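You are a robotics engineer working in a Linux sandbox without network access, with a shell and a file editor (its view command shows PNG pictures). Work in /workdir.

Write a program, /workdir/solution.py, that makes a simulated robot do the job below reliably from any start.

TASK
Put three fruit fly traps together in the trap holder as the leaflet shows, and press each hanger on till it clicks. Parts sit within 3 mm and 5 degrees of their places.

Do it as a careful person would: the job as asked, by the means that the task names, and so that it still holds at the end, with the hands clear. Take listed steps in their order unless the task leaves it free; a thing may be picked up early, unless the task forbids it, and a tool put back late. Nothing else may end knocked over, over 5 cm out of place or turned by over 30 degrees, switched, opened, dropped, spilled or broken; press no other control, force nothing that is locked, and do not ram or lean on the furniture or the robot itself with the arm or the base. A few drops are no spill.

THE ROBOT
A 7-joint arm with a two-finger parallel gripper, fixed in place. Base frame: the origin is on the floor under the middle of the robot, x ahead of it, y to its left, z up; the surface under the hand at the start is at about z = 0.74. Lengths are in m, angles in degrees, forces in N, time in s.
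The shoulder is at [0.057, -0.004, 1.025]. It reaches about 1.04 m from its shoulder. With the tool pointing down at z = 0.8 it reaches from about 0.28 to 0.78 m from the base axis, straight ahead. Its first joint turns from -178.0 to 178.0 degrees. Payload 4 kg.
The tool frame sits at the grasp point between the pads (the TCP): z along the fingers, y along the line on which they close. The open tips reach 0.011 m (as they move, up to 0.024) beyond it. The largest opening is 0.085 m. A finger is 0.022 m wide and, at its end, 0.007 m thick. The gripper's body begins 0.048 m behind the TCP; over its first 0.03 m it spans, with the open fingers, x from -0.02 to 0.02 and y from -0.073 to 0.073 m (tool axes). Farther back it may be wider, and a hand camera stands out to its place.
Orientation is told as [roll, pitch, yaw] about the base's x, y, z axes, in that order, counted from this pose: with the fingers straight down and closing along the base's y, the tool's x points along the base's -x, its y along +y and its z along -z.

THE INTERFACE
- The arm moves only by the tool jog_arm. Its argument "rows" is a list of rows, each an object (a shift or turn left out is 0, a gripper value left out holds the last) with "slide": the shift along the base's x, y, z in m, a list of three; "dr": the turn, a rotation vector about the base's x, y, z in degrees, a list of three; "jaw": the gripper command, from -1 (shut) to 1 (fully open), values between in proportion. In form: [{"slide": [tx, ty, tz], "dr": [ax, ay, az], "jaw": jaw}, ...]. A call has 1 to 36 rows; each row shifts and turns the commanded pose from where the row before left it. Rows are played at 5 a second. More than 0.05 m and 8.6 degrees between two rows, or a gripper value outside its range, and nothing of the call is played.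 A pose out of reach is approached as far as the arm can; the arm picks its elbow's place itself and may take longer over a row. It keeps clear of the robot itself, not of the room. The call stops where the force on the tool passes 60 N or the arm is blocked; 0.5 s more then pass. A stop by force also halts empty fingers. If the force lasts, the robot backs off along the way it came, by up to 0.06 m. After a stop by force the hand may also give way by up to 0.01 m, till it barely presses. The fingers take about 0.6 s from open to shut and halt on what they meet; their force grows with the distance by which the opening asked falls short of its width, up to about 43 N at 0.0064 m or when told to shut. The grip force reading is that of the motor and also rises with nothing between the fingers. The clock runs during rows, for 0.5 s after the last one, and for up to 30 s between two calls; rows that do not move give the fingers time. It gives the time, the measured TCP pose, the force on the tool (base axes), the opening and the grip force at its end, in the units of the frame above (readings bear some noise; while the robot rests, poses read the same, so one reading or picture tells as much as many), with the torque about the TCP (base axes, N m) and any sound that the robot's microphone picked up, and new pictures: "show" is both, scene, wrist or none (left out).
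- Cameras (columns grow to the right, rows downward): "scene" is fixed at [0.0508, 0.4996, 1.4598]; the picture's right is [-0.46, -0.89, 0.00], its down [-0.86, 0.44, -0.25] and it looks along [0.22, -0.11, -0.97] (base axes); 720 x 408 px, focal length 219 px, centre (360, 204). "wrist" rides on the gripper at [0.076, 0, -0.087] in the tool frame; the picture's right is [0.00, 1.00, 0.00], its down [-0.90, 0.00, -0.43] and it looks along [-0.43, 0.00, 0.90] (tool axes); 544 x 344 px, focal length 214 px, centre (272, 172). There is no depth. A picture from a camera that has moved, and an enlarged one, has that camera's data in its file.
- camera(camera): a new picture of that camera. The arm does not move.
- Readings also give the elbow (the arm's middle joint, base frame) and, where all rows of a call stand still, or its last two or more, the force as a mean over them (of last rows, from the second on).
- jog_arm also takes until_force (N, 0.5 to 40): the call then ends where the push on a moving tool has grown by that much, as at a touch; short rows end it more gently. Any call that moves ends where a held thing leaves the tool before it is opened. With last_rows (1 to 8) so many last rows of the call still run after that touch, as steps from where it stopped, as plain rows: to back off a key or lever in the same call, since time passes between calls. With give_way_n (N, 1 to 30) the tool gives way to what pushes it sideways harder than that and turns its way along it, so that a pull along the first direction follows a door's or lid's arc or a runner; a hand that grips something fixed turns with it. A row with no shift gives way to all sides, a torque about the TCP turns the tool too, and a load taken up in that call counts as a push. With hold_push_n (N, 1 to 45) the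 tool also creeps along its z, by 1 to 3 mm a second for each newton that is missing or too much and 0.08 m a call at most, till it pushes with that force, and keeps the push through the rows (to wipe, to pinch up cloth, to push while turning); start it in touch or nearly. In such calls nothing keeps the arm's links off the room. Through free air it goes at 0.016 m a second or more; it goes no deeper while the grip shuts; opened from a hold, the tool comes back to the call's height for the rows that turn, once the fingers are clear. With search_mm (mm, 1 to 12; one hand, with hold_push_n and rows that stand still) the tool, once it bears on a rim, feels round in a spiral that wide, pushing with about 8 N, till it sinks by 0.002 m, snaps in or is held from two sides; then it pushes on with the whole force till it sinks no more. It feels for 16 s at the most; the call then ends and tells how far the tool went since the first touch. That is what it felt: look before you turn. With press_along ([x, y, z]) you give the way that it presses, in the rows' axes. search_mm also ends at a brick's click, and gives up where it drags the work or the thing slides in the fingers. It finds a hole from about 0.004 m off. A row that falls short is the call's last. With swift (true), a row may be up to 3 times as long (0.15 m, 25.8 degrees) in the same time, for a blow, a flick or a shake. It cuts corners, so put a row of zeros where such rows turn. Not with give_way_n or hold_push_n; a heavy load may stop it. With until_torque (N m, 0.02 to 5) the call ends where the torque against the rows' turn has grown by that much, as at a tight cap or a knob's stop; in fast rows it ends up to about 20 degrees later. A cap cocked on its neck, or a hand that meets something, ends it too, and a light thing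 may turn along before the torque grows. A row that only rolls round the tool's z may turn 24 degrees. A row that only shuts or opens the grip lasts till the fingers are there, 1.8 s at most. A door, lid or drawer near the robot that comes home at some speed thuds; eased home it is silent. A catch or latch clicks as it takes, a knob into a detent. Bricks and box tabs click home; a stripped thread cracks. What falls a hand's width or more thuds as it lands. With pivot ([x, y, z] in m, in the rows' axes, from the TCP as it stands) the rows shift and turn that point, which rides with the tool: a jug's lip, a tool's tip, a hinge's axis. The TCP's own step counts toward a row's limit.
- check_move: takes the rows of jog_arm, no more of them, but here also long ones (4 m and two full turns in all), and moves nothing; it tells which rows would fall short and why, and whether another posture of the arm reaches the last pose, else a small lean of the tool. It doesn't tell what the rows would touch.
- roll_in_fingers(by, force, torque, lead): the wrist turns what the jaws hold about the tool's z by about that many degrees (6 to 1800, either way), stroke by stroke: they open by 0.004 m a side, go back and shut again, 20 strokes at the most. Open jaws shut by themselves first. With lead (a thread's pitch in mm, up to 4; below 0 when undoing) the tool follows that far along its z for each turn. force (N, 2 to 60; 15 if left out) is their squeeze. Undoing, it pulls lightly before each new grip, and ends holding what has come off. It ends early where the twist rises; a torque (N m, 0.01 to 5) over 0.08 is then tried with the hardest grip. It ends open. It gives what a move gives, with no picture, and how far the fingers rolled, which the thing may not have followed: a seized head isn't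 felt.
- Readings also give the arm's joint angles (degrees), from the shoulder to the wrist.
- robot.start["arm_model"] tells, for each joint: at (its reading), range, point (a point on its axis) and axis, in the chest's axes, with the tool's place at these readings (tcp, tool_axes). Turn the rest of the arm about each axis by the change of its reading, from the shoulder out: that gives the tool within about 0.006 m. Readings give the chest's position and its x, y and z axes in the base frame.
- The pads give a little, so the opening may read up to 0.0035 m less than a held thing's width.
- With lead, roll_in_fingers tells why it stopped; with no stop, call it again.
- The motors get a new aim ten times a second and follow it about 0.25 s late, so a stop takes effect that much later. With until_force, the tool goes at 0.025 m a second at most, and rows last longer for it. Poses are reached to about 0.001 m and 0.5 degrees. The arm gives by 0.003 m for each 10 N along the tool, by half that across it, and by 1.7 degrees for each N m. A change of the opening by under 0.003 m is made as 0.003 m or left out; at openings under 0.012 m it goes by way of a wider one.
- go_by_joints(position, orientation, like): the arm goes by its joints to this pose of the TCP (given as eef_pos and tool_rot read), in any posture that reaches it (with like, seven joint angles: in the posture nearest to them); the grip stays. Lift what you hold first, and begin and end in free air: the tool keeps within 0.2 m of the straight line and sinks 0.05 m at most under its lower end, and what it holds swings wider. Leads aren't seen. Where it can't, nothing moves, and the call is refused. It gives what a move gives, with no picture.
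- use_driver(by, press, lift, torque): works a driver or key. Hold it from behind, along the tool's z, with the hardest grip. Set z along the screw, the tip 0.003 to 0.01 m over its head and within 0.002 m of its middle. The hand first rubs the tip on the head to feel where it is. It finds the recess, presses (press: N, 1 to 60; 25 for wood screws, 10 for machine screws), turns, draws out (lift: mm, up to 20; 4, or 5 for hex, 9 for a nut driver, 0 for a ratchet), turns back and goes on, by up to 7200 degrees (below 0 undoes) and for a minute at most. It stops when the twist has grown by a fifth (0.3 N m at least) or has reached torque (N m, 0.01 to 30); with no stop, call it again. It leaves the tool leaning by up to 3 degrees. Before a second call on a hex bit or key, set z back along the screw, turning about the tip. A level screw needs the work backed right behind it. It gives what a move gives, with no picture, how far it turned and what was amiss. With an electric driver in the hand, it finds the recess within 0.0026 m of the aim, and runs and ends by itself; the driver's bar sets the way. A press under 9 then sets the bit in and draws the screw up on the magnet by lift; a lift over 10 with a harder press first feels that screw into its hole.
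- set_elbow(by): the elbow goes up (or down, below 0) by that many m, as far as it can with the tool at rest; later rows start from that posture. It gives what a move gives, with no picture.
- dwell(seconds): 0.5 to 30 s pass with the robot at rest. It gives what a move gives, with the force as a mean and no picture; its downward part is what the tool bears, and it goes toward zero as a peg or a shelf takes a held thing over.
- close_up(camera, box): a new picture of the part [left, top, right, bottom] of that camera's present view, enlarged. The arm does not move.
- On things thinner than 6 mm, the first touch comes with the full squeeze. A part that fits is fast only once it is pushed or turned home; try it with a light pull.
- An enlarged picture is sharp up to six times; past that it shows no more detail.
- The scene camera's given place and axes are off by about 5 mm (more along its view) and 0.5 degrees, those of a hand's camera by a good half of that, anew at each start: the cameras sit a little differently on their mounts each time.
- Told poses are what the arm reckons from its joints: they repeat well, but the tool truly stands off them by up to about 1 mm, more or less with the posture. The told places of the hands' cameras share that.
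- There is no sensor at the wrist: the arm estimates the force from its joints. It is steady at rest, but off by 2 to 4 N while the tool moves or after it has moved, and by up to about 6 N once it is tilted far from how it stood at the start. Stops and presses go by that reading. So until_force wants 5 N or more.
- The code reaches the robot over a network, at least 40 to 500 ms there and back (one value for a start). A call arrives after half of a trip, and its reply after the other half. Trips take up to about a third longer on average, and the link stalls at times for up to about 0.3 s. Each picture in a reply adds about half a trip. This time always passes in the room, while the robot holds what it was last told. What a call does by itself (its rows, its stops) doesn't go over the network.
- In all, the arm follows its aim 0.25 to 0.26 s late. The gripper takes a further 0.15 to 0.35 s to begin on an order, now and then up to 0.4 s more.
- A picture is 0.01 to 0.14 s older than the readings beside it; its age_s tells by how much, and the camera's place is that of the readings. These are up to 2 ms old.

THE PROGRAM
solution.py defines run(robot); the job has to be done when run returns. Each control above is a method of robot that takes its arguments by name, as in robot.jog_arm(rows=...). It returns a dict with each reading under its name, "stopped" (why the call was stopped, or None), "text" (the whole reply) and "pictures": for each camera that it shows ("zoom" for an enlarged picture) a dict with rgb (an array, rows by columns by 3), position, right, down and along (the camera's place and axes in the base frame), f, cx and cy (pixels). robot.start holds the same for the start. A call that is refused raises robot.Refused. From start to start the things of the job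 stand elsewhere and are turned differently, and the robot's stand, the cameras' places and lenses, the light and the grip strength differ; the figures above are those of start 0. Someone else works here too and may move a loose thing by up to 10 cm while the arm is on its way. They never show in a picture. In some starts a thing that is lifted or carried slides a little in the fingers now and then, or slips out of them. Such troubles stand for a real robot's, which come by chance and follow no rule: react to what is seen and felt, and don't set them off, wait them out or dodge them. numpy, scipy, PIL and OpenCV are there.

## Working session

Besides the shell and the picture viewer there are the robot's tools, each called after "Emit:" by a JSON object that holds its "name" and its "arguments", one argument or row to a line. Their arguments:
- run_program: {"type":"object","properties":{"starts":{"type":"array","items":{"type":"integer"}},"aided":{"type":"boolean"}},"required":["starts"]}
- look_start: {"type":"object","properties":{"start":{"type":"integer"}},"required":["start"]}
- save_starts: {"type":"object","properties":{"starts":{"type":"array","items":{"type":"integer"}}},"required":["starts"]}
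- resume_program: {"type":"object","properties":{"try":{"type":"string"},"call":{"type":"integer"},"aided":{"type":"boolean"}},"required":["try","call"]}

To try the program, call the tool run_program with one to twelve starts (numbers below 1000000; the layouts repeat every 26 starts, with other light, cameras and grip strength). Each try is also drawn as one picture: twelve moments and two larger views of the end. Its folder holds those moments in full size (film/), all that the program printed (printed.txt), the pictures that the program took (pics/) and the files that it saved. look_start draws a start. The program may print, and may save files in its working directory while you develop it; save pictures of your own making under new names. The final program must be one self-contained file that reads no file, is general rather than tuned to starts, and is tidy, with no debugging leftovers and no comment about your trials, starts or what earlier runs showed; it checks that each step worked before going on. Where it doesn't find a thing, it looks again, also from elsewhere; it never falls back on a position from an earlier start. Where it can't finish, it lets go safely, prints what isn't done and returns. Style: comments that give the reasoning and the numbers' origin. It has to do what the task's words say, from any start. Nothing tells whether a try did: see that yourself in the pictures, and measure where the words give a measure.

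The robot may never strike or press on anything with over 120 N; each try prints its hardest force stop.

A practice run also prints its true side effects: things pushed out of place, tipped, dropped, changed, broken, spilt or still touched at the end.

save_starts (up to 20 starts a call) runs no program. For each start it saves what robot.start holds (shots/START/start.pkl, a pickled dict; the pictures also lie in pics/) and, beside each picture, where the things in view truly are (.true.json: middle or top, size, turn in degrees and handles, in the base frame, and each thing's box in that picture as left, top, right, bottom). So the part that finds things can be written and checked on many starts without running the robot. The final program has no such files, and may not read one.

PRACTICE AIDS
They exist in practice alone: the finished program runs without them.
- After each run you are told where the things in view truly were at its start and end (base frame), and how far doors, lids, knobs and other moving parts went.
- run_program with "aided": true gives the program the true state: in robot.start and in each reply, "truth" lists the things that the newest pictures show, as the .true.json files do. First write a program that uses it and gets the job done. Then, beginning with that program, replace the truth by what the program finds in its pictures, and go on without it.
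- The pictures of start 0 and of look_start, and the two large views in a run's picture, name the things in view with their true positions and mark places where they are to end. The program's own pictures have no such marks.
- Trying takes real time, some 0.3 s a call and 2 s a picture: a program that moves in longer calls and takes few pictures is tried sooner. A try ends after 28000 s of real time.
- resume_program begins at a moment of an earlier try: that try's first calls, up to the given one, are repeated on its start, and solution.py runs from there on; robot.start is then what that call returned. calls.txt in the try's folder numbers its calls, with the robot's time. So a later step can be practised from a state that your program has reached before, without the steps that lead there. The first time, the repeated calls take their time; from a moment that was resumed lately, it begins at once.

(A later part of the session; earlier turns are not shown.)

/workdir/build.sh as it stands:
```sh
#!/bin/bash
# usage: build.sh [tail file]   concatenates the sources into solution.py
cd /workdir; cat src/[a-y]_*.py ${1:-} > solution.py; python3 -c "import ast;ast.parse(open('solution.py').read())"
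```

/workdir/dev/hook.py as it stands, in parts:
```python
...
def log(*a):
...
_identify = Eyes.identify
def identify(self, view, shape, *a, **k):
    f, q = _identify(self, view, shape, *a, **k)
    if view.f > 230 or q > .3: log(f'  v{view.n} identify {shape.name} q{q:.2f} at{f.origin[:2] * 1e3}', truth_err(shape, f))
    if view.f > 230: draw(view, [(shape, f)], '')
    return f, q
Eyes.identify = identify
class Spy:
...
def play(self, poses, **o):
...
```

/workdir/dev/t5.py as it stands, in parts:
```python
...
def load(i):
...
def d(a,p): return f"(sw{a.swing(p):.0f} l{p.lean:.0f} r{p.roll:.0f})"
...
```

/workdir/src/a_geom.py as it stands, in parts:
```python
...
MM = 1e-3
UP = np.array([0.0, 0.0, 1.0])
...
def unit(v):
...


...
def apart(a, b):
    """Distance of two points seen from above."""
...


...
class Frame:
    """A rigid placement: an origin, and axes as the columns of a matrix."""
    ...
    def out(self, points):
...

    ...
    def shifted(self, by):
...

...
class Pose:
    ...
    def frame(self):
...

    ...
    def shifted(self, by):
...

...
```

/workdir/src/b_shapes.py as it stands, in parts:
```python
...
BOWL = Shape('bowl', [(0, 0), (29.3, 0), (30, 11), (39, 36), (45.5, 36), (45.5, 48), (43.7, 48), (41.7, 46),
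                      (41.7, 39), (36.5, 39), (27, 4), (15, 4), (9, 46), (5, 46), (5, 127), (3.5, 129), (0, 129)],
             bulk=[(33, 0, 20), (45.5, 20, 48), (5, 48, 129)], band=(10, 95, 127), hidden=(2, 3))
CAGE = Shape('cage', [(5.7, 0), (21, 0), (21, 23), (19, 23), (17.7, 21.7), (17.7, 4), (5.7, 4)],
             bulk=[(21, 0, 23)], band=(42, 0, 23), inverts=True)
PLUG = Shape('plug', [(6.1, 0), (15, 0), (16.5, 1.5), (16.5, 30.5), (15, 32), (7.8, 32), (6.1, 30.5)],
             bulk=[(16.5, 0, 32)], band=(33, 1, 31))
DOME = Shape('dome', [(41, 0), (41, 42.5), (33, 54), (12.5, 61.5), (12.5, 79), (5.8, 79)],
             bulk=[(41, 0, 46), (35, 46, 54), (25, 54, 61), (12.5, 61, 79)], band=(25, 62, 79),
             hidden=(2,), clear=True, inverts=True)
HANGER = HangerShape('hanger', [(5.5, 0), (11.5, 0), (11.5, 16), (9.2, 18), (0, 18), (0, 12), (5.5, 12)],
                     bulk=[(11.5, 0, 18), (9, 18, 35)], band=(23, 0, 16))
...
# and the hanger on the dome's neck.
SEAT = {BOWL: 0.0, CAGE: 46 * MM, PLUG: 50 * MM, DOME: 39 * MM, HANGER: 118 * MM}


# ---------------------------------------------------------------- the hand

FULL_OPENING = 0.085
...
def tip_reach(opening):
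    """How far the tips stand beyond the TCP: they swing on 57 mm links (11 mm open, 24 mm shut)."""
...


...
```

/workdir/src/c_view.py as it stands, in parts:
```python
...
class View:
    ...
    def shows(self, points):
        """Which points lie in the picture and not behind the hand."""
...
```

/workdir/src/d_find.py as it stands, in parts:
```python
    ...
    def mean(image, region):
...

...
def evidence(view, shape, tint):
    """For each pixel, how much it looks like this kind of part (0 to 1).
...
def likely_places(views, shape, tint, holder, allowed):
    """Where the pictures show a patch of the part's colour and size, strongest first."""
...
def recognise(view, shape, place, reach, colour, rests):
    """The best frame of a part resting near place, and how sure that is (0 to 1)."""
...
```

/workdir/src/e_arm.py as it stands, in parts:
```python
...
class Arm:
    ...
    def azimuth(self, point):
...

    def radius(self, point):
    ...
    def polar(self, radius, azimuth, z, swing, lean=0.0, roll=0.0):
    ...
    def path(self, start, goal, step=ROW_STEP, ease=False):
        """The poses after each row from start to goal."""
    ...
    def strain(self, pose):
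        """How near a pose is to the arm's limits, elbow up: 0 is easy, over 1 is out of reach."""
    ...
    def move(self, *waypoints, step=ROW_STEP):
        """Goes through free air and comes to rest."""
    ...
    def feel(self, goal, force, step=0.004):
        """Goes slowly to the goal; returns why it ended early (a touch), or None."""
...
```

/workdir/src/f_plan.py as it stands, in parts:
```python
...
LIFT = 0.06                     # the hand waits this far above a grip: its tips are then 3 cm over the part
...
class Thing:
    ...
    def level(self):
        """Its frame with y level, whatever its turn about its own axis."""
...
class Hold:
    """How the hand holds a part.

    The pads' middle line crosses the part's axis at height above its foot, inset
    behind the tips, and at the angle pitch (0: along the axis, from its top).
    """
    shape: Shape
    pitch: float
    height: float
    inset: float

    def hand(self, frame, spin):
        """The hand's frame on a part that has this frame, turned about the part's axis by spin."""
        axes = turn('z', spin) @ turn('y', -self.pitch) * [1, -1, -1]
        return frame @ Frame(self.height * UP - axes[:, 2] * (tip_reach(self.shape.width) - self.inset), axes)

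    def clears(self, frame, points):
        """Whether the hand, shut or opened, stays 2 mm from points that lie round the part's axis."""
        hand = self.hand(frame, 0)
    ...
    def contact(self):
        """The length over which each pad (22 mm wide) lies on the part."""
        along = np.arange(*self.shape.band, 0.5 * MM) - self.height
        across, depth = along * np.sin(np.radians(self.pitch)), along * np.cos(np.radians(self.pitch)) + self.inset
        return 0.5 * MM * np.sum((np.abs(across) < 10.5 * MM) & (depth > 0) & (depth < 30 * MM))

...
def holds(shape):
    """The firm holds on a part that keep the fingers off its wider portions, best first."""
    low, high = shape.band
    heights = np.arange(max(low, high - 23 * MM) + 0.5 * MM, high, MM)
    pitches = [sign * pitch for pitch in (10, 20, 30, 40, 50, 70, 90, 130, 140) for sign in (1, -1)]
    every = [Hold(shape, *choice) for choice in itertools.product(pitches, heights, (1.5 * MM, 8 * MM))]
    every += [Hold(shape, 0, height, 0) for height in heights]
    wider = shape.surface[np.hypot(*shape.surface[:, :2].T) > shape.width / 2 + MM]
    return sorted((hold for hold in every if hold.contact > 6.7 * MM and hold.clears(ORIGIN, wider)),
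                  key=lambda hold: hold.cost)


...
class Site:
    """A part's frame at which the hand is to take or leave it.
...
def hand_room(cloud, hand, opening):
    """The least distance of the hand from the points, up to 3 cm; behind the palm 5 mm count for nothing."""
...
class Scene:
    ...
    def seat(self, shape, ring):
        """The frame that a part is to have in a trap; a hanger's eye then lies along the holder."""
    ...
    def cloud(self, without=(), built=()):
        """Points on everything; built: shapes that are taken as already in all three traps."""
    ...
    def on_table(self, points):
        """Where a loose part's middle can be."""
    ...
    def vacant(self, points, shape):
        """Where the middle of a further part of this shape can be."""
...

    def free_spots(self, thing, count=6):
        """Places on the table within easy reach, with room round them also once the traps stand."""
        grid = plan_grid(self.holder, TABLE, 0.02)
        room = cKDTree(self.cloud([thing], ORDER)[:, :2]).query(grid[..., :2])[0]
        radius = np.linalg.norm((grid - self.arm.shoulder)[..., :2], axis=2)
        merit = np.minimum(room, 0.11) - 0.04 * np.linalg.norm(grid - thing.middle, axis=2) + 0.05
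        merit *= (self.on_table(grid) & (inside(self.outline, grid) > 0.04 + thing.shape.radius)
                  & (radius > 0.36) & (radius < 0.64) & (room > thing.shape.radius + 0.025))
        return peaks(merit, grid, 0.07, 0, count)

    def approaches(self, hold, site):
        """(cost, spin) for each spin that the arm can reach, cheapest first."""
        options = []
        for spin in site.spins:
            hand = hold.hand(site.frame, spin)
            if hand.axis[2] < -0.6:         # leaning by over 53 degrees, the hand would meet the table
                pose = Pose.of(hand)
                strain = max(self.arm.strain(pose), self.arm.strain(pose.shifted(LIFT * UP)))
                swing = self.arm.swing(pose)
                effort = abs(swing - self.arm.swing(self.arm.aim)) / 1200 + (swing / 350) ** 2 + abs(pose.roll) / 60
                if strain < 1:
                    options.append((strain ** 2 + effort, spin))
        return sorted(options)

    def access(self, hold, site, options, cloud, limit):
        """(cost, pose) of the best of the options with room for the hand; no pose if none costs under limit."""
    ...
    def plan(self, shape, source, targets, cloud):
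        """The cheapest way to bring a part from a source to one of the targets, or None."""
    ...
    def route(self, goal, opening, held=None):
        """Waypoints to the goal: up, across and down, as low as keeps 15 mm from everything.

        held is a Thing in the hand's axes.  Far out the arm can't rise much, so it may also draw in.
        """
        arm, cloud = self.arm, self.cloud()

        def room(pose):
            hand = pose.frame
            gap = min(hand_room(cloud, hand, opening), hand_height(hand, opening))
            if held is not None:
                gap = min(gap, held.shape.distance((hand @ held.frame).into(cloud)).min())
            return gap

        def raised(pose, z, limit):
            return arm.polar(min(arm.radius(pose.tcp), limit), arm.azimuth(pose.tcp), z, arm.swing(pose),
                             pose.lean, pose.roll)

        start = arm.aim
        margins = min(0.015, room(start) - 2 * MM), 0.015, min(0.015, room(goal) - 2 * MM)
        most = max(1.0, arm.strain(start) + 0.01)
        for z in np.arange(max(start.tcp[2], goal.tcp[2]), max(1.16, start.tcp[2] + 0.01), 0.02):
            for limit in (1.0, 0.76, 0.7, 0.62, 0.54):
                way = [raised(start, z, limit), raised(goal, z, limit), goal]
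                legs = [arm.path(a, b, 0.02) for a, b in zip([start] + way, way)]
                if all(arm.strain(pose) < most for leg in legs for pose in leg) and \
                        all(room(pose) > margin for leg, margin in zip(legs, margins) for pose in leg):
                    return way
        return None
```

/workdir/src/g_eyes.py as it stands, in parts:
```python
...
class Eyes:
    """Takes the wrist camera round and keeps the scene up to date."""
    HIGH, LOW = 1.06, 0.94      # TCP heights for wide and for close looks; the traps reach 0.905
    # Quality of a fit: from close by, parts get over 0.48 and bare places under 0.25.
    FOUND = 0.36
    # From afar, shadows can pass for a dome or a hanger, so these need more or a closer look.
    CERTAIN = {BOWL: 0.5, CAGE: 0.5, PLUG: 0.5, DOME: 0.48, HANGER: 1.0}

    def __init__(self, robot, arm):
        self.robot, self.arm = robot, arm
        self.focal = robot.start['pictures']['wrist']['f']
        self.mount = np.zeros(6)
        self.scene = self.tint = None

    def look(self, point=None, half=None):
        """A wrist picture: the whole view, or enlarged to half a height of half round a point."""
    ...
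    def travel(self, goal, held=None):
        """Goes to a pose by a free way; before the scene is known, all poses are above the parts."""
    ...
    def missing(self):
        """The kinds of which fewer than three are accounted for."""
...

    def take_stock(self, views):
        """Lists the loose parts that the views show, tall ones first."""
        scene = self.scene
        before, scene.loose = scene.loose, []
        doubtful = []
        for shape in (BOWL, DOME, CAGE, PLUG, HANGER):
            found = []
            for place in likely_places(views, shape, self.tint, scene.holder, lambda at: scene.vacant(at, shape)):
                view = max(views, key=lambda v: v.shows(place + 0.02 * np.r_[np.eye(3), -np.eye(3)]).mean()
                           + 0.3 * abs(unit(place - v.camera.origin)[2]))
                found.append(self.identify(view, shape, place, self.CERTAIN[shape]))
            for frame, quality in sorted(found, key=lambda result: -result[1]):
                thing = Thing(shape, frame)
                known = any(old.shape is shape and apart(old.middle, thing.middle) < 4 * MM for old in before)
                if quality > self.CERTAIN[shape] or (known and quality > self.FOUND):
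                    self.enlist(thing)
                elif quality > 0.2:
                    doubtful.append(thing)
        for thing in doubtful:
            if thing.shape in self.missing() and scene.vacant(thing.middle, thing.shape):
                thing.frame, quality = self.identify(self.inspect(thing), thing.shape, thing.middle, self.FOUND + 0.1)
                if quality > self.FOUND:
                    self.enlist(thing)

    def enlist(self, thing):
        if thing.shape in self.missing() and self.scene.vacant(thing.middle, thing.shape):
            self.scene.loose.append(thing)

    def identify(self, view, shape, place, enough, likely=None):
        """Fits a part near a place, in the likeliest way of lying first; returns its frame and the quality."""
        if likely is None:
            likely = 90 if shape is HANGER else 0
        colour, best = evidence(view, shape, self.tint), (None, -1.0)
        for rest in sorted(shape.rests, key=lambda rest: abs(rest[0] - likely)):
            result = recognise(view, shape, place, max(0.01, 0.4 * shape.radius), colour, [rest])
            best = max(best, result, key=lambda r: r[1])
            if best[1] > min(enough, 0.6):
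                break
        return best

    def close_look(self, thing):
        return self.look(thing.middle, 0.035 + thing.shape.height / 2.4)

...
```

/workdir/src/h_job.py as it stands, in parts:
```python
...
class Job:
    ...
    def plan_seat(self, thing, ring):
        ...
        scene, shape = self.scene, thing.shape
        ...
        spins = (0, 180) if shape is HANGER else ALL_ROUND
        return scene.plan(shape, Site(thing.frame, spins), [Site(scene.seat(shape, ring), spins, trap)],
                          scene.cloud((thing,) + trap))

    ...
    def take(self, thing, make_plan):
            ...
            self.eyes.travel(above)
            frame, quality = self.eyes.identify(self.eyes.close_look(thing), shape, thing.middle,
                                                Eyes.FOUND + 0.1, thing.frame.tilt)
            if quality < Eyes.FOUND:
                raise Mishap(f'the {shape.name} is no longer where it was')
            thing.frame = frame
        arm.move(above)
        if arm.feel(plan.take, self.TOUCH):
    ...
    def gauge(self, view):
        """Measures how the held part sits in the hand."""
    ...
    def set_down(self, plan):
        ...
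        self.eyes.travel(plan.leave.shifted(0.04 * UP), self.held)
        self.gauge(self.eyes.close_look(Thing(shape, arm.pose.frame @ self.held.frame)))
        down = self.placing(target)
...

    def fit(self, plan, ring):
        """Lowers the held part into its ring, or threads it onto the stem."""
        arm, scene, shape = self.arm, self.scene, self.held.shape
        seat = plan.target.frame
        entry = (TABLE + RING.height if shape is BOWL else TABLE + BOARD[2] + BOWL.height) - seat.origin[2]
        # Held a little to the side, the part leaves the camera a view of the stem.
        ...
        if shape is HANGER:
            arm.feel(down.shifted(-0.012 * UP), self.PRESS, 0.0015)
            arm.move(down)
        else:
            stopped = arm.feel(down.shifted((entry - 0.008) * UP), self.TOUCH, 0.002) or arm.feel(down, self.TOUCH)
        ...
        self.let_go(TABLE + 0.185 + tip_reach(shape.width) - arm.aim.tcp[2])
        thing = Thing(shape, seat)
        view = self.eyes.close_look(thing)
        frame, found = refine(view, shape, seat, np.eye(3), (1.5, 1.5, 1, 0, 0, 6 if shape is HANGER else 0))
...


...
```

```bash
cd /workdir/runs/013_start0 && awk 'NR%9==0' dev.txt | cut -c1-100; grep -v "identify.*err\[.*\] tilt" log.txt | grep -v "stop=None" | cut -c1-170 | sed -n '/take dome/,$p' | head -40; grep "identify dome" log.txt | tail -22 | cut -c1-120
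```

```text
21 11 {} None [ 0.1 -0.  -0.1] [0. 0. 0.] 1.00 [ 70  46  18  50 -13  86 -33]
38 15 {'until_force': 7.0} None [ 0.2  0.  -0. ] [-0.1 -0.1 -0.2] -0.44 [ 84  52 -11  60   9  70 -50
49 5 {} None [ 0.9 -0.1  0.1] [ 0.2  0.2 -0. ] -0.44 [ 62  51  -8  45   6  84 -38]
60 1 {'until_force': 7.0} None [-0.2 -0.3  0.3] [ 0.2 -0.  -0. ] -0.93 [ 60  37   2  91  15  35 -39]
71 35 {} None [ 0.5 -0.1  0.1] [0.1 0.  0.4] -0.93 [ 42  39  -2  78   4  53 -15]
83 16 {'until_force': 7.0} None [ 0.4 -0.4 -0.3] [ 0.1  0.1 -0.3] 0.32 [ 52  38  -6 111   6  31 -17]
94 5 {} None [ 0.3 -0.5  0.1] [-0.1  0.2  0. ] 0.32 [ 61  51 -11  46   8  83  -9]
105 19 {'until_force': 7.0} None [-0.1  0.3  0.5] [-0.2 -0.   0. ] -0.18 [ 51  51  -6  66   6  63 -1
116 18 {} None [ 0.2 -0.8  0.3] [-0.1  0.1  0. ] -0.18 [ 42  34  -3  82   5  54 -17]
128 16 {'until_force': 7.0} None [ 0.  -0.6  0.1] [-0.1  0.2 -0. ] 0.11 [ 70  38 -10 109  11  34 -27
139 5 {} None [ 0.1 -0.5 -0.1] [ 0.3  0.1 -0. ] 0.11 [ 62  51  -8  46   6  84 -23]
150 18 {'until_force': 7.0} None [ 0.6 -0.1  0.4] [0.  0.1 0. ] -0.39 [ 48  51 -12  66  10  64   0]
164 10 {} None [-0.2 -0.5  0.1] [-0.1 -0.  -0.3] 0.57 [ 52  31 -24  65  12  87  81]
182 10 {} None [ 0.2 -1.   0. ] [ 0.1 -0.1  0. ] 0.57 [39 29 -6 66  3 85 88]
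195 22 {} None [ 0.1 -0.6  0.2] [0.1 0.2 0.3] -0.39 [ 51  34  16  82 -12  57  13]
207 16 {'until_force': 7.0} None [-0.1 -0.1  0.3] [-0.1 -0.1  0.1] -0.08 [ 32  58  18  55 -16  70  1
218 5 {} None [-0.2 -0.4  0. ] [ 0.   0.1 -0. ] -0.08 [68 50  7 46 -5 84 13]
229 21 {'until_force': 7.0} None [ 0.2 -0.1 -0.6] [-0.1 -0.   0. ] -0.58 [58 42  8 78 -8 51 12]
[530] #202 take dome [31.5  1. ] r0.65
[545] #209 fit dome c0.32 p0 h63.5 i0 take(sw5 l0 r-0) leave(sw10 l0) tilt0 o24.7 q[ 32  56  18  53 -16  73  13]
[551]   v55 gauge dome found 0.72 moved[-0.3 -0.1  0. ] err[-0.5  1.   0.1] tilt 0.6/0 yaw 45.1/-133.0
[551]   v55 fit stem found 0.85 moved[0.3 0.  0. ] err[-0.3  0.5  0.5] tilt 0.0/0 yaw -44.9/-165.0
[565]   v56 fit dome found 0.72 moved[ 0.5  0.1 -0. ] err[-0.8  0.6  0.5] tilt 0.0/0 yaw -44.9/-134.0
[565] #217 take dome [12.  11.2] r0.72
[580] #224 fit dome c0.59 p10 h72.5 i8 take(sw2 l10 r-0) leave(sw6 l10) tilt0 o24.7 q[ 47  57  12  50 -12  63   8]
[585]   v58 gauge dome found 0.81 moved[-0.6 -0.2 -0.5] err[ 0.1  0.6 -0.2] tilt 0.7/0 yaw 15.0/-173.0
[585]   v58 fit stem found 0.83 moved[0.8 0.2 0. ] err[-0.4  0.5  0.5] tilt 0.0/0 yaw -44.9/128.0
[598]   v59 fit dome found 0.77 moved[ 0.6 -0.4  0.5] err[0.1 0.1 1. ] tilt 0.0/0 yaw -44.9/-174.0
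[598] Traceback (most recent call last):
  File "solution.py", line 1567, in run
    try: _run(Spy(robot))
         ~~~~^^^^^^^^^^^^
  File "solution.py", line 1493, in run
    Job(robot).do()
    ~~~~~~~~~~~~~^^
  File "solution.py", line 1307, in do
    self.persist(self.add, shape, ring)
    ~~~~~~~~~~~~^^^^^^^^^^^^^^^^^^^^^^^
  File "solution.py", line 1312, in persist
    return step(*arguments)
  File "solution.py", line 1380, in add
    raise Failure(f'the hand cannot get at a {shape.name}')
<run_path>.Failure: the hand cannot get at a dome

[598] end real 1298 cpu 144
[39]   v3 identify dome q0.57 at[580.8 484.1] err[-0.2  1.1  0.5] tilt 0.0/0 yaw 0.0/172.0
[39]   v2 identify dome q0.48 at[646.8 274. ] err[0.8 2.  0.5] tilt 0.0/0 yaw 0.0/-178.0
[39]   v1 identify dome q0.49 at[658.3  21.6] err[1.3 0.6 0.6] tilt 0.0/0 yaw 0.0/99.0
[39]   v2 identify dome q0.32 at[1021.9  202.6] err[348.7 -51.8  -3.6] tilt 124.8/0 yaw -32.8/-178.0
[39]   v6 identify dome q0.34 at[ -0.2 967.9] err[-546.4  466.2    2. ] tilt 90.0/0 yaw -28.2/172.0
[68]   v11 identify dome q0.59 at[646.4 273.1] err[0.4 1.1 0.3] tilt 0.0/0 yaw 0.0/-178.0
[398]   v41 identify dome q0.52 at[581.  484.2] err[0.  1.2 0.5] tilt 0.0/0 yaw 0.0/172.0
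[398]   v40 identify dome q0.48 at[647.1 273.8] err[1.1 1.8 0.4] tilt 0.0/0 yaw 0.0/-178.0
[398]   v39 identify dome q0.48 at[658.   21.6] err[1.  0.6 0.6] tilt 0.0/0 yaw 0.0/99.0
[398]   v40 identify dome q0.31 at[1017.4  196.7] err[344.1 -57.7  -3.6] tilt 124.8/0 yaw -32.9/-178.0
[398]   v42 identify dome q0.30 at[450.1 571.8] err[-170.4   88.9    2. ] tilt 90.0/0 yaw 179.8/172.0
[455]   v48 identify dome q0.54 at[580.9 484. ] err[-0.1  1.   0.5] tilt 0.0/0 yaw 0.0/172.0
[455]   v49 identify dome q0.48 at[646.9 273.3] err[0.9 1.3 0.4] tilt 0.0/0 yaw 0.0/-178.0
[455]   v50 identify dome q0.48 at[657.5  21.3] err[0.5 0.3 0.6] tilt 0.0/0 yaw 0.0/99.0
[455]   v49 identify dome q0.31 at[1014.9  212.5] err[347.6 -37.6  -4.3] tilt 129.4/0 yaw -45.8/-178.0
[455]   v47 identify dome q0.31 at[406.1 589.2] err[-159.1   77.9   -3.6] tilt 124.8/0 yaw 119.1/172.0
[455]   v47 identify dome q0.44 at[507.7 691.1] err[-95.7 187.4  -4.3] tilt 129.4/0 yaw 42.6/172.0
[455]   v47 identify dome q0.51 at[443.8 760.7] err[-159.9  257.3   -4.3] tilt 129.4/0 yaw 41.9/172.0
[536]   v54 identify dome q0.62 at[646.1 273. ] err[0.1 1.  0.4] tilt 0.0/0 yaw 0.0/-178.0
[571]   v57 identify dome q0.68 at[580.3 483.7] err[-0.7  0.7  0.4] tilt 0.0/0 yaw 0.0/172.0
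```

```bash
cd /workdir/runs/013_start0; grep -v "identify" log.txt | grep -v "stop=None" | cut -c1-170 | sed -n '/take plug \[-15/,$p' | head -12; sed -n 150,162p calls.txt; sed -n '/^15[0-9] /p' dev.txt | cut -c1-100; grep -n "v38\|v39" log.txt | head -3 | cut -c1-150
```

```text
[363] #153 take plug [-15.7  13.3] r0.78
[375] #156 survey 
[398] #171 take plug [-15.7  13.2] r0.78
[437] #174 survey 
[455] #187 take plug [-15.7  13.3] r0.78
[512] #194 fit plug c1.89 p10 h24.5 i2 take(sw-4 l10 r-0) leave(sw3 l10) tilt0 o32.4 q[ 66  72  12  25 -11  74  -1]
[517]   v52 gauge plug found 0.97 moved[-0.2 -0.1  0.4] err[-1.   0.7  0.2] tilt 0.4/0 yaw -14.6/-34.0
[517]   v52 fit stem found 0.96 moved[ 0.1 -0.2  0. ] err[-0.5  0.2  0.5] tilt 0.0/0 yaw -44.9/-7.0
[530]   v53 fit plug found 0.86 moved[0.4 0.3 0.1] err[-0.1  0.5  0.1] tilt 0.0/0 yaw -44.9/-34.0
[530] #202 take dome [31.5  1. ] r0.65
[545] #209 fit dome c0.32 p0 h63.5 i0 take(sw5 l0 r-0) leave(sw10 l0) tilt0 o24.7 q[ 32  56  18  53 -16  73  13]
[551]   v55 gauge dome found 0.72 moved[-0.3 -0.1  0. ] err[-0.5  1.   0.1] tilt 0.6/0 yaw 45.1/-133.0
150 358.8 s jog_arm
151 360.9 s jog_arm
152 363.4 s jog_arm
153 363.6 s close_up
154 367.7 s jog_arm
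155 372.8 s jog_arm
156 374.6 s jog_arm
157 379.7 s jog_arm
158 380.0 s camera
159 382.8 s jog_arm
160 383.0 s camera
161 385.8 s jog_arm
162 387.1 s set_elbow
150 18 {'until_force': 7.0} None [ 0.6 -0.1  0.4] [0.  0.1 0. ] -0.39 [ 48  51 -12  66  10  64   0]
151 5 {} None [ 0.6 -0.1  0.4] [ 0.1  0.  -0. ] 0.11 [ 48  51 -12  66  10  64   0]
152 9 {} None [-0.  -0.1  0.3] [ 0.1  0.  -0. ] 0.11 [ 48  46 -12  57   9  78   1]
154 5 {} None [ 0.1 -0.2  0.2] [-0.   0.1 -0. ] 0.11 [ 48  46 -12  57   9  78   1]
155 5 {} None [ 0.1 -0.2  0.2] [-0.   0.1 -0. ] 0.57 [ 48  46 -12  57   9  78   1]
156 5 {} None [ 0.3 -0.4  0.1] [ 0.1  0.  -0. ] 0.57 [ 49  44 -12  50   8  86   2]
157 22 {} None [-0.  -0.3  0.1] [-0.1  0.   0.1] 0.57 [-11  30 -17  65   9  86  84]
159 10 {} None [-0.  -0.3 -0.2] [ 0.1 -0.2  0.1] 0.57 [  7  31 -24  65  12  86  82]
98:[363]   v38 fit plug found 0.88 moved[0.7 0.2 0.2] err[-0.   0.4  0.2] tilt 0.0/0 yaw -44.9/-93.0
103:[398]   v39 identify dome q0.48 at[658.   21.6] err[1.  0.6 0.6] tilt 0.0/0 yaw 0.0/99.0
113:[398]   v39 identify hanger q0.70 at[552.2 152. ] err[0.6 0.5 0.5] tilt 90.0/90 yaw -2.7/-97.0
```

```bash
cd /workdir && ./build.sh && cat > /tmp/p.py <<'E'
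import sys;sys.path.insert(0,'/workdir/dev')
from t5 import *
a,sc=load(0)
sc.loose=[t for t in sc.loose if t.shape not in (BOWL,CAGE)]
for r in range(3): sc.traps[r]=[Thing(s,sc.seat(s,r)) for s in (BOWL,CAGE)]
t=max([t for t in sc.loose if t.shape is PLUG],key=lambda t:a.radius(t.middle))
src=Site(t.frame);tg=Site(sc.seat(PLUG,2),trap=tuple(sc.traps[2]));cl=sc.cloud([t]+sc.traps[2])
for p in (10,20,30):
  for h in [h for h in holds(PLUG) if h.pitch==p]:
    c1,p1=sc.access(h,src,sc.approaches(h,src),cl,99);c2,p2=sc.access(h,tg,sc.approaches(h,tg),cl,99)
    if p2: print(p,round(h.height*1e3,1),h.inset,round(h.contact*1e3),round(h.cost,2),round(c1,2),p1 and d(a,p1),p1 and round(a.strain(p1.shifted(LIFT*UP)),2),round(c2,2))
E
python3 /tmp/p.py
```

```text
10 30.5 0.008 8 0.86 1.11 (sw6 l10 r-0) 0.98 0.12
10 24.5 0.0015 8 0.89 1.06 (sw6 l10 r-0) 0.96 0.12
10 25.5 0.0015 7 0.93 1.07 (sw6 l10 r-0) 0.96 0.12
```

```bash
cd /workdir && python3 - <<'E'
s=open('src/f_plan.py').read()
s=s.replace('''    The pads' middle line crosses the part's axis at height above its foot, inset
    behind the tips, and at the angle pitch (0: along the axis, from its top).
    """
    shape: Shape
    pitch: float
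    height: float
    inset: float
''','''    The part's axis crosses the pads at the angle pitch (0: the fingers point along it
    from its top).  The axis's point at height above the foot lies inset behind the
    tips and offset from the pads' middle line.
    """
    shape: Shape
    pitch: float
    height: float
    inset: float = 0.0
    offset: float = 0.0
''')
s=s.replace("return frame @ Frame(self.height * UP - axes[:, 2] * (tip_reach(self.shape.width) - self.inset), axes)","return frame @ Frame(self.height * UP - axes @ [self.offset, 0, tip_reach(self.shape.width) - self.inset], axes)")
s=s.replace('''        across, depth = along * np.sin(np.radians(self.pitch)), along * np.cos(np.radians(self.pitch)) + self.inset
''','''        across = self.offset + along * math.sin(math.radians(self.pitch))
        depth = self.inset + along * math.cos(math.radians(self.pitch))
''')
a=s.index("    heights = np.arange(max(low");b=s.index("    wider = shape.surface")
s=s[:a]+'''    heights = np.arange(max(low, high - 23 * MM) + 0.5 * MM, high - 2 * MM, MM)
    every = [Hold(shape, 0, height) for height in heights]
    for sign, height in itertools.product((1, -1), heights):
        # A hand that leans on an upright part has it near the pads' lower corner.
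        every += [Hold(shape, sign * pitch, height, 0, -sign * 6 * MM) for pitch in (10, 20, 30)]
        every += [Hold(shape, sign * pitch, height, 1.5 * MM) for pitch in (40, 50, 130, 140)]
        every += [Hold(shape, sign * pitch, height, inset) for pitch in (70, 90) for inset in (4 * MM, 9 * MM)]
'''+s[b:]
s=s.replace("options.append((strain ** 2 + effort, spin))","options.append((1.5 * strain ** 2 + effort, spin))").replace("if strain < 1:\n","if strain < 0.9:\n")
s=s.replace("most = max(1.0, arm.strain(start) + 0.01)","most = max(1.0, arm.strain(start), arm.strain(goal)) + 0.01")
open('src/f_plan.py','w').write(s)

s=open('src/b_shapes.py').read()
s=s.replace("HANGER: 118 * MM}\n","""HANGER: 118 * MM}
# The stem's top meets the palm, or the cage's rim the tips, unless these two are gripped by their
# top 8 mm only.  So they are gripped deeper and left to slide down the stem by this much at most.
SLIDE = {CAGE: 5 * MM, PLUG: 5 * MM}
""")
open('src/b_shapes.py','w').write(s)

s=open('src/h_job.py').read()
s=s.replace('''        return scene.plan(shape, Site(thing.frame, spins), [Site(scene.seat(shape, ring), spins, trap)],
                          scene.cloud((thing,) + trap))''','''        target = Site(scene.seat(shape, ring).shifted(SLIDE.get(shape, 0) * UP), spins, trap)
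        return scene.plan(shape, Site(thing.frame, spins), [target], scene.cloud((thing,) + trap))''')
s=s.replace('''        seat = plan.target.frame
        entry''','''        seat = plan.target.frame
        entry''')
s=s.replace('''        thing = Thing(shape, seat)
        view = self.eyes.close_look(thing)''','''        seat = seat.shifted(-SLIDE.get(shape, 0) * UP)
        thing = Thing(shape, seat)
        view = self.eyes.close_look(thing)''')
s=s.replace('''            arm.feel(down.shifted(-0.012 * UP), self.PRESS, 0.0015)
            arm.move(down)
''','''            self.press(down)
''')
s=s.replace('''    def fit(self, plan, ring):''','''    def press(self, down):
        pass

    def fit(self, plan, ring):''')
open('src/h_job.py','w').write(s)

s=open('src/g_eyes.py').read()
a=s.index("    def take_stock");b=s.index("    def close_look")
s=s[:a]+'''    def take_stock(self, views):
        """Lists the loose parts that the views show, tall ones first."""
        scene = self.scene
        before, scene.loose = scene.loose, []
        doubtful = []
        for shape in (BOWL, DOME, CAGE, PLUG, HANGER):
            found = []
            for place in likely_places(views, shape, self.tint, scene.holder, lambda at: scene.vacant(at, shape)):
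                view = max(views, key=lambda v: v.shows(place + 0.02 * np.r_[np.eye(3), -np.eye(3)]).mean()
                           + 0.3 * abs(unit(place - v.camera.origin)[2]))
                known = [old for old in before if old.shape is shape and apart(old.middle, place) < 0.015]
                if shape in self.missing():
                    thing, quality = self.identify(view, shape, place, known[0].frame.tilt if known else None)
                    unmoved = known and apart(known[0].middle, thing.middle) < 4 * MM
                    if quality > self.CERTAIN[shape] or (unmoved and quality > self.FOUND):
                        self.enlist(thing)
                    else:
                        found.append((quality, place))
            doubtful += [(shape, place) for _, place in sorted(found, key=lambda pair: -pair[0])[:5]]
        for shape, place in doubtful:
            if shape in self.missing() and scene.vacant(place, shape):
                thing, quality = self.identify(self.inspect(shape, place), shape, place, None, any_way=True)
                if quality > self.FOUND:
                    self.enlist(thing)

    def enlist(self, thing):
        if self.scene.possible(thing):
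            self.scene.loose.append(thing)

    def identify(self, view, shape, place, tilt, any_way=False):
        """Fits a part near a place; returns the Thing and the quality.

        tilt: how it is thought to lie (None: as at the start, hangers on their side);
        any_way: if that fits badly, the other ways in which it can lie are tried.
        """
        if tilt is None:
            tilt = 90 if shape is HANGER else 0
        colour, best = evidence(view, shape, self.tint), (None, -1.0)
        for rest in sorted(shape.rests, key=lambda rest: abs(rest[0] - tilt)):
            result = recognise(view, shape, place, max(0.01, 0.4 * shape.radius), colour, [rest])
            best = max(best, result, key=lambda pair: pair[1])
            if not any_way or best[1] > (0.45 if shape.clear else 0.65):
                break
        return Thing(shape, best[0]), best[1]

'''+s[b:]
a=s.index("    def close_look")
s=s[:a]+'''    def close_look(self, shape, place):
        return self.look(place, 0.035 + shape.height / 2.4)

    def inspect(self, shape, place):
        """A close look at a place from just above the tallest parts."""
        arm = self.arm
        swing = math.copysign(80, arm.swing(arm.aim))
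        for radius in (0.64, 0.58, 0.52):
            pose = arm.polar(np.clip(arm.radius(place), 0.32, radius), arm.azimuth(place), self.LOW, swing)
            pose = pose.shifted(-0.03 * level(pose.heading))
            if hand_room(self.scene.fixed, pose.frame, arm.opening) > 0.025:
                break
        self.travel(pose)
        return self.close_look(shape, place)
'''
s=s.replace("DOME: 0.48, HANGER: 1.0}","DOME: 0.45, HANGER: 0.64}")
open('src/g_eyes.py','w').write(s)

s=open('src/h_job.py').read()
s=s.replace('''            frame, quality = self.eyes.identify(self.eyes.close_look(thing), shape, thing.middle,
                                                Eyes.FOUND + 0.1, thing.frame.tilt)''','''            seen, quality = self.eyes.identify(self.eyes.close_look(shape, thing.middle), shape, thing.middle,
                                               thing.frame.tilt, any_way=True)''').replace("thing.frame = frame\n        arm.move(above)","thing.frame = seen.frame\n        arm.move(above)")
s=s.replace("self.gauge(self.eyes.close_look(Thing(shape, arm.pose.frame @ self.held.frame)))","self.gauge(self.eyes.close_look(shape, arm.pose.frame.out(self.held.middle)))")
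s=s.replace("view = self.eyes.close_look(thing)","view = self.eyes.close_look(shape, thing.middle)")
open('src/h_job.py','w').write(s)

s=open('src/f_plan.py').read()
s=s.replace('''    def free_spots(''','''    def possible(self, thing):
        """Whether a part can rest there: on the table, and not reaching deep into anything else."""
        depth = 4 * MM
        core = thing.frame.out([[0, 0, z] for r, low, high in thing.shape.bulk for z in (low + depth, high - depth)])
        reach = np.repeat(thing.shape.bulk[:, 0], 2)
        others = [other.points for other in self.loose] + [self.fixed]
        return self.on_table(thing.middle) and (cKDTree(np.concatenate(others)).query(core)[0] > 0.5 * reach).all()

    def free_spots(''')
open('src/f_plan.py','w').write(s)

s=open('dev/hook.py').read()
s=s.replace('''    f, q = _identify(self, view, shape, *a, **k)
''','''    t, q = _identify(self, view, shape, *a, **k); f = t.frame
''').replace("    return f, q\nEyes","    return t, q\nEyes")
s+='''
def press(self, down):
    arm = self.arm
    for z in np.arange(14, -13, -1.0):
        arm.play([down.shifted(z * MM * UP)] * 3)
        log(f'   press {z:.0f} -> {(arm.pose.tcp[2] - down.tcp[2]) * 1e3:.1f} F{arm.force} o{arm.opening * 1e3:.1f}', [l for l in arm.reply['text'].splitlines() if l.split(':')[0] not in ('time_s', 'eef_pos', 'tool_rot', 'force', 'moment', 'opening', 'grip_force', 'joint angles', 'elbow', 'chest position', 'chest axes', "joints allow a turn about the tool's z of", 'truth')], [k for k in arm.reply if k not in arm.robot.start])
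        if arm.force[2] > 32: break
    arm.move(arm.pose.shifted(MM * UP))
Job.press = press
'''
open('dev/hook.py','w').write(s)
E
./build.sh; python3 /tmp/p.py | head -20; ./build.sh dev/hook.py
```

```text
10 21.5 0 9 0.84 99 None None 0.12
10 22.5 0 8 0.89 99 None None 0.12
10 23.5 0 7 0.93 99 None None 0.12
20 21.5 0 9 1.09 0.13 (sw21 l20 r-0) 0.0 0.12
20 22.5 0 8 1.14 0.13 (sw21 l20 r-0) 0.0 0.12
20 23.5 0 7 1.18 0.13 (sw21 l20 r-0) 0.0 0.12
30 21.5 0 9 1.34 0.12 (sw36 l30 r-0) 0.0 0.12
30 22.5 0 8 1.39 0.12 (sw52 l30 r-0) 0.02 0.12
30 23.5 0 7 1.43 0.12 (sw52 l30 r-0) 0.02 0.12
```

Emit:
{"name": "run_program", "arguments": {
  "starts": [0,5,6,8],
  "aided": true
}}

```text
start 0: the program ran to its end; ended at 851 s after 401 calls; force stops 0; side effects: none; picture: runs/014_start0/film.png
truly, at the start (base frame, m): trap bowl middle [0.271, 0.705, 0.804], turned 143.0 degrees; lure cage middle [0.509, 0.57, 0.751], turned 173.0 degrees; lure plug middle [0.156, 0.415, 0.756], turned -20.0 degrees; trap dome middle [0.581, 0.483, 0.779], turned 172.0 degrees; trap bowl middle [-0.035, 0.727, 0.804], turned 52.0 degrees; lure cage middle [0.294, 0.352, 0.751], turned 175.0 degrees; lure plug middle [0.399, 0.692, 0.756], turned -20.0 degrees; trap dome middle [0.657, 0.021, 0.779], turned 99.0 degrees; trap bowl middle [0.073, 0.618, 0.804], turned -150.0 degrees; lure cage middle [0.159, 0.539, 0.751], turned 103.0 degrees; lure plug middle [0.411, 0.343, 0.756], turned -92.0 degrees; trap dome middle [0.646, 0.272, 0.779], turned -178.0 degrees; trap hanger middle [0.55, 0.134, 0.751], turned -97.0 degrees; trap hanger middle [0.223, 0.395, 0.751], turned 77.0 degrees; trap hanger middle [0.69, 0.181, 0.751], turned -16.0 degrees
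truly, at the end (base frame, m): trap bowl middle [0.418, 0.489, 0.816], turned 128.0 degrees; lure cage middle [0.507, 0.401, 0.809], turned 172.0 degrees; lure plug middle [0.33, 0.577, 0.818], turned -32.0 degrees; trap dome middle [0.507, 0.401, 0.83], turned 171.0 degrees; trap bowl middle [0.507, 0.4, 0.816], turned 7.0 degrees; lure cage middle [0.33, 0.577, 0.809], turned -169.0 degrees; lure plug middle [0.507, 0.4, 0.818], turned -52.0 degrees; trap dome middle [0.418, 0.49, 0.83], turned 144.0 degrees; trap bowl middle [0.33, 0.577, 0.816], turned -165.0 degrees; lure cage middle [0.418, 0.489, 0.809], turned 73.0 degrees; lure plug middle [0.418, 0.489, 0.818], turned -93.0 degrees; trap dome middle [0.33, 0.577, 0.83], turned -134.0 degrees; trap hanger middle [0.33, 0.577, 0.887], turned 134.0 degrees; trap hanger middle [0.418, 0.489, 0.887], turned -44.0 degrees; trap hanger middle [0.507, 0.4, 0.887], turned 135.0 degrees; leaflet middle [0.612, 0.705, 0.873], turned -48.0 degrees

start 5: the program ran to its end; ended at 382 s after 140 calls; force stops 1, the hardest at 67 N; side effects: none; picture: runs/014_start5/film.png
truly, at the start (base frame, m): trap bowl middle [0.185, 0.713, 0.804], turned 159.0 degrees; lure cage middle [0.225, 0.575, 0.751], turned 172.0 degrees; lure plug middle [0.104, 0.643, 0.756], turned 57.0 degrees; trap dome middle [0.651, 0.232, 0.779], turned 91.0 degrees; trap bowl middle [0.124, 0.428, 0.804], turned 16.0 degrees; lure cage middle [0.359, 0.159, 0.751], turned -16.0 degrees; lure plug middle [0.244, 0.347, 0.756], turned 75.0 degrees; trap dome middle [0.764, 0.119, 0.779], turned -172.0 degrees; trap bowl middle [0.409, 0.552, 0.804], turned -155.0 degrees; lure cage middle [0.6, 0.378, 0.751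], turned -103.0 degrees; lure plug middle [0.375, 0.322, 0.756], turned -30.0 degrees; trap dome middle [0.509, 0.158, 0.779], turned 29.0 degrees; trap hanger middle [0.293, 0.408, 0.751], turned -146.0 degrees; trap hanger middle [0.44, 0.272, 0.751], turned -16.0 degrees; trap hanger middle [0.435, 0.062, 0.751], turned 88.0 degrees
truly, at the end (base frame, m): trap bowl middle [0.584, 0.48, 0.792], turned -59.0 degrees; lure cage middle [0.225, 0.575, 0.751], turned 172.0 degrees; lure plug middle [0.104, 0.643, 0.756], turned 57.0 degrees; trap dome middle [0.651, 0.232, 0.779], turned 91.0 degrees; trap bowl middle [0.329, 0.507, 0.817], turned 1.0 degrees; lure cage middle [0.359, 0.159, 0.751], turned -16.0 degrees; lure plug middle [0.244, 0.347, 0.756], turned 75.0 degrees; trap dome middle [0.764, 0.119, 0.779], turned -172.0 degrees; trap bowl middle [0.416, 0.418, 0.816], turned -167.0 degrees; lure cage middle [0.606, 0.364, 0.751], turned -109.0 degrees; lure plug middle [0.375, 0.322, 0.756], turned -30.0 degrees; trap dome middle [0.509, 0.158, 0.779], turned 29.0 degrees; trap hanger middle [0.293, 0.408, 0.751], turned -146.0 degrees; trap hanger middle [0.44, 0.272, 0.751], turned -16.0 degrees; trap hanger middle [0.435, 0.062, 0.751], turned 88.0 degrees
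Looking again, since a free move ended early: stopped in row 12: the held thing left the tool; the commanded pose is now the measured one.
Looking again, since a free move ended early: stopped in row 29: the force on the tool passed its limit at 67 N (the readings are from after the stop); the commanded pose is now the measured one.
Traceback (most recent call last):
  File "solution.py", line 1592, in run
    try: _run(Spy(robot))
         ~~~~^^^^^^^^^^^^
  File "solution.py", line 1518, in run
    Job(robot).do()
    ~~~~~~~~~~~~~^^
  File "solution.py", line 1329, in do
    self.persist(self.add, shape, ring)
    ~~~~~~~~~~~~^^^^^^^^^^^^^^^^^^^^^^^
  File "solution.py", line 1334, in persist
    return step(*arguments)
  File "solution.py", line 1402, in add
    raise Failure(f'the hand cannot get at a {shape.name}')
<run_path>.Failure: the hand cannot get at a bowl

start 6: the program ran to its end; ended at 842 s after 421 calls; force stops 0; side effects: none; picture: runs/014_start6/film.png
truly, at the start (base frame, m): trap bowl middle [0.51, 0.328, 0.804], turned -124.0 degrees; lure cage middle [0.309, 0.126, 0.751], turned -131.0 degrees; lure plug middle [0.425, 0.142, 0.756], turned 161.0 degrees; trap dome middle [0.551, -0.215, 0.779], turned 173.0 degrees; trap bowl middle [0.514, 0.547, 0.804], turned -31.0 degrees; lure cage middle [0.458, 0.442, 0.751], turned 164.0 degrees; lure plug middle [0.465, 0.016, 0.756], turned -4.0 degrees; trap dome middle [0.475, -0.335, 0.779], turned 152.0 degrees; trap bowl middle [0.64, 0.105, 0.804], turned 55.0 degrees; lure cage middle [0.32, 0.004, 0.751], turned -10.0 degrees; lure plug middle [0.388, -0.074, 0.756], turned 178.0 degrees; trap dome middle [0.431, -0.219, 0.779], turned -87.0 degrees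; trap hanger middle [0.644, -0.081, 0.751], turned -145.0 degrees; trap hanger middle [0.301, -0.234, 0.751], turned -146.0 degrees; trap hanger middle [0.392, -0.133, 0.751], turned -172.0 degrees
truly, at the end (base frame, m): trap bowl middle [0.541, 0.175, 0.816], turned -139.0 degrees; lure cage middle [0.541, 0.049, 0.809], turned -147.0 degrees; trap dome middle [0.541, 0.049, 0.83], turned -158.0 degrees; trap bowl middle [0.542, -0.075, 0.816], turned -90.0 degrees; lure plug middle [0.542, 0.049, 0.818], turned -5.0 degrees; trap dome middle [0.541, 0.175, 0.83], turned -147.0 degrees; trap bowl middle [0.541, 0.049, 0.816], turned 55.0 degrees; lure cage middle [0.542, -0.075, 0.809], turned -25.0 degrees; lure plug middle [0.542, -0.076, 0.818], turned 178.0 degrees; trap dome middle [0.542, -0.075, 0.83], turned -57.0 degrees; trap hanger middle [0.541, 0.049, 0.887], turned 91.0 degrees; trap hanger middle [0.541, 0.175, 0.887], turned 89.0 degrees; trap hanger middle [0.542, -0.075, 0.887], turned 88.0 degrees; leaflet middle [0.821, -0.008, 0.873], turned -88.0 degrees
Looking again, since the bowl is no longer where it was.

start 8: the program ran to its end; ended at 397 s after 170 calls; force stops 0; side effects: none; picture: runs/014_start8/film.png
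truly, at the start (base frame, m): trap bowl middle [0.277, 0.777, 0.804], turned -156.0 degrees; lure cage middle [0.147, 0.402, 0.751], turned 140.0 degrees; lure plug middle [0.214, 0.38, 0.756], turned 132.0 degrees; trap dome middle [0.591, 0.345, 0.779], turned -41.0 degrees; trap bowl middle [-0.056, 0.713, 0.804], turned -26.0 degrees; lure cage middle [0.345, 0.281, 0.751], turned 139.0 degrees; lure plug middle [0.205, 0.662, 0.756], turned 107.0 degrees; trap dome middle [0.573, 0.046, 0.779], turned 99.0 degrees; trap bowl middle [0.032, 0.591, 0.804], turned 52.0 degrees; lure cage middle [0.374, 0.172, 0.751], turned 125.0 degrees; lure plug middle [0.158, 0.569, 0.756], turned -81.0 degrees; trap dome middle [0.519, 0.191, 0.779], turned 163.0 degrees; trap hanger middle [0.474, 0.454, 0.751], turned -153.0 degrees; trap hanger middle [0.488, 0.486, 0.751], turned -82.0 degrees; trap hanger middle [0.194, 0.458, 0.751], turned 10.0 degrees
truly, at the end (base frame, m): trap bowl middle [0.47, 0.365, 0.816], turned -179.0 degrees; lure cage middle [0.47, 0.365, 0.809], turned 95.0 degrees; lure plug middle [0.292, 0.542, 0.818], turned 135.0 degrees; trap dome middle [0.591, 0.345, 0.779], turned -41.0 degrees; trap bowl middle [0.381, 0.453, 0.816], turned -71.0 degrees; lure cage middle [0.381, 0.452, 0.809], turned 155.0 degrees; lure plug middle [0.191, 0.661, 0.757], turned 93.0 degrees; trap dome middle [0.573, 0.046, 0.779], turned 99.0 degrees; trap bowl middle [0.292, 0.541, 0.816], turned 22.0 degrees; lure cage middle [0.292, 0.541, 0.809], turned 155.0 degrees; lure plug middle [0.381, 0.453, 0.818], turned -112.0 degrees; trap dome middle [0.519, 0.191, 0.779], turned 163.0 degrees; trap hanger middle [0.474, 0.454, 0.751], turned -153.0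 degrees; trap hanger middle [0.662, 0.167, 0.752], turned -180.0 degrees; trap hanger middle [0.194, 0.458, 0.751], turned 10.0 degrees
Looking again, since a free move ended early: stopped in row 8: the held thing left the tool; the commanded pose is now the measured one.
, line 1197, in sweep
    return [self.look_from(arm.polar(radius, azimuth, self.HIGH, swing)) for azimuth in azimuths]
            ~~~~~~~~~~~~~~^^^^^^^^^^^^^^^^^^^^^^^^^^^^^^^^^^^^^^^^^^^^^^
  File "solution.py", line 1188, in look_from
    self.travel(pose)
    ~~~~~~~~~~~^^^^^^
  File "solution.py", line 1184, in travel
    self.arm.move(*way, step=0.03 if held else Arm.ROW_STEP)
    ~~~~~~~~~~~~~^^^^^^^^^^^^^^^^^^^^^^^^^^^^^^^^^^^^^^^^^^^
  File "solution.py", line 852, in move
    raise Mishap(f'a free move ended early: {reason}')
<run_path>.Mishap: a free move ended early: out of reach
```

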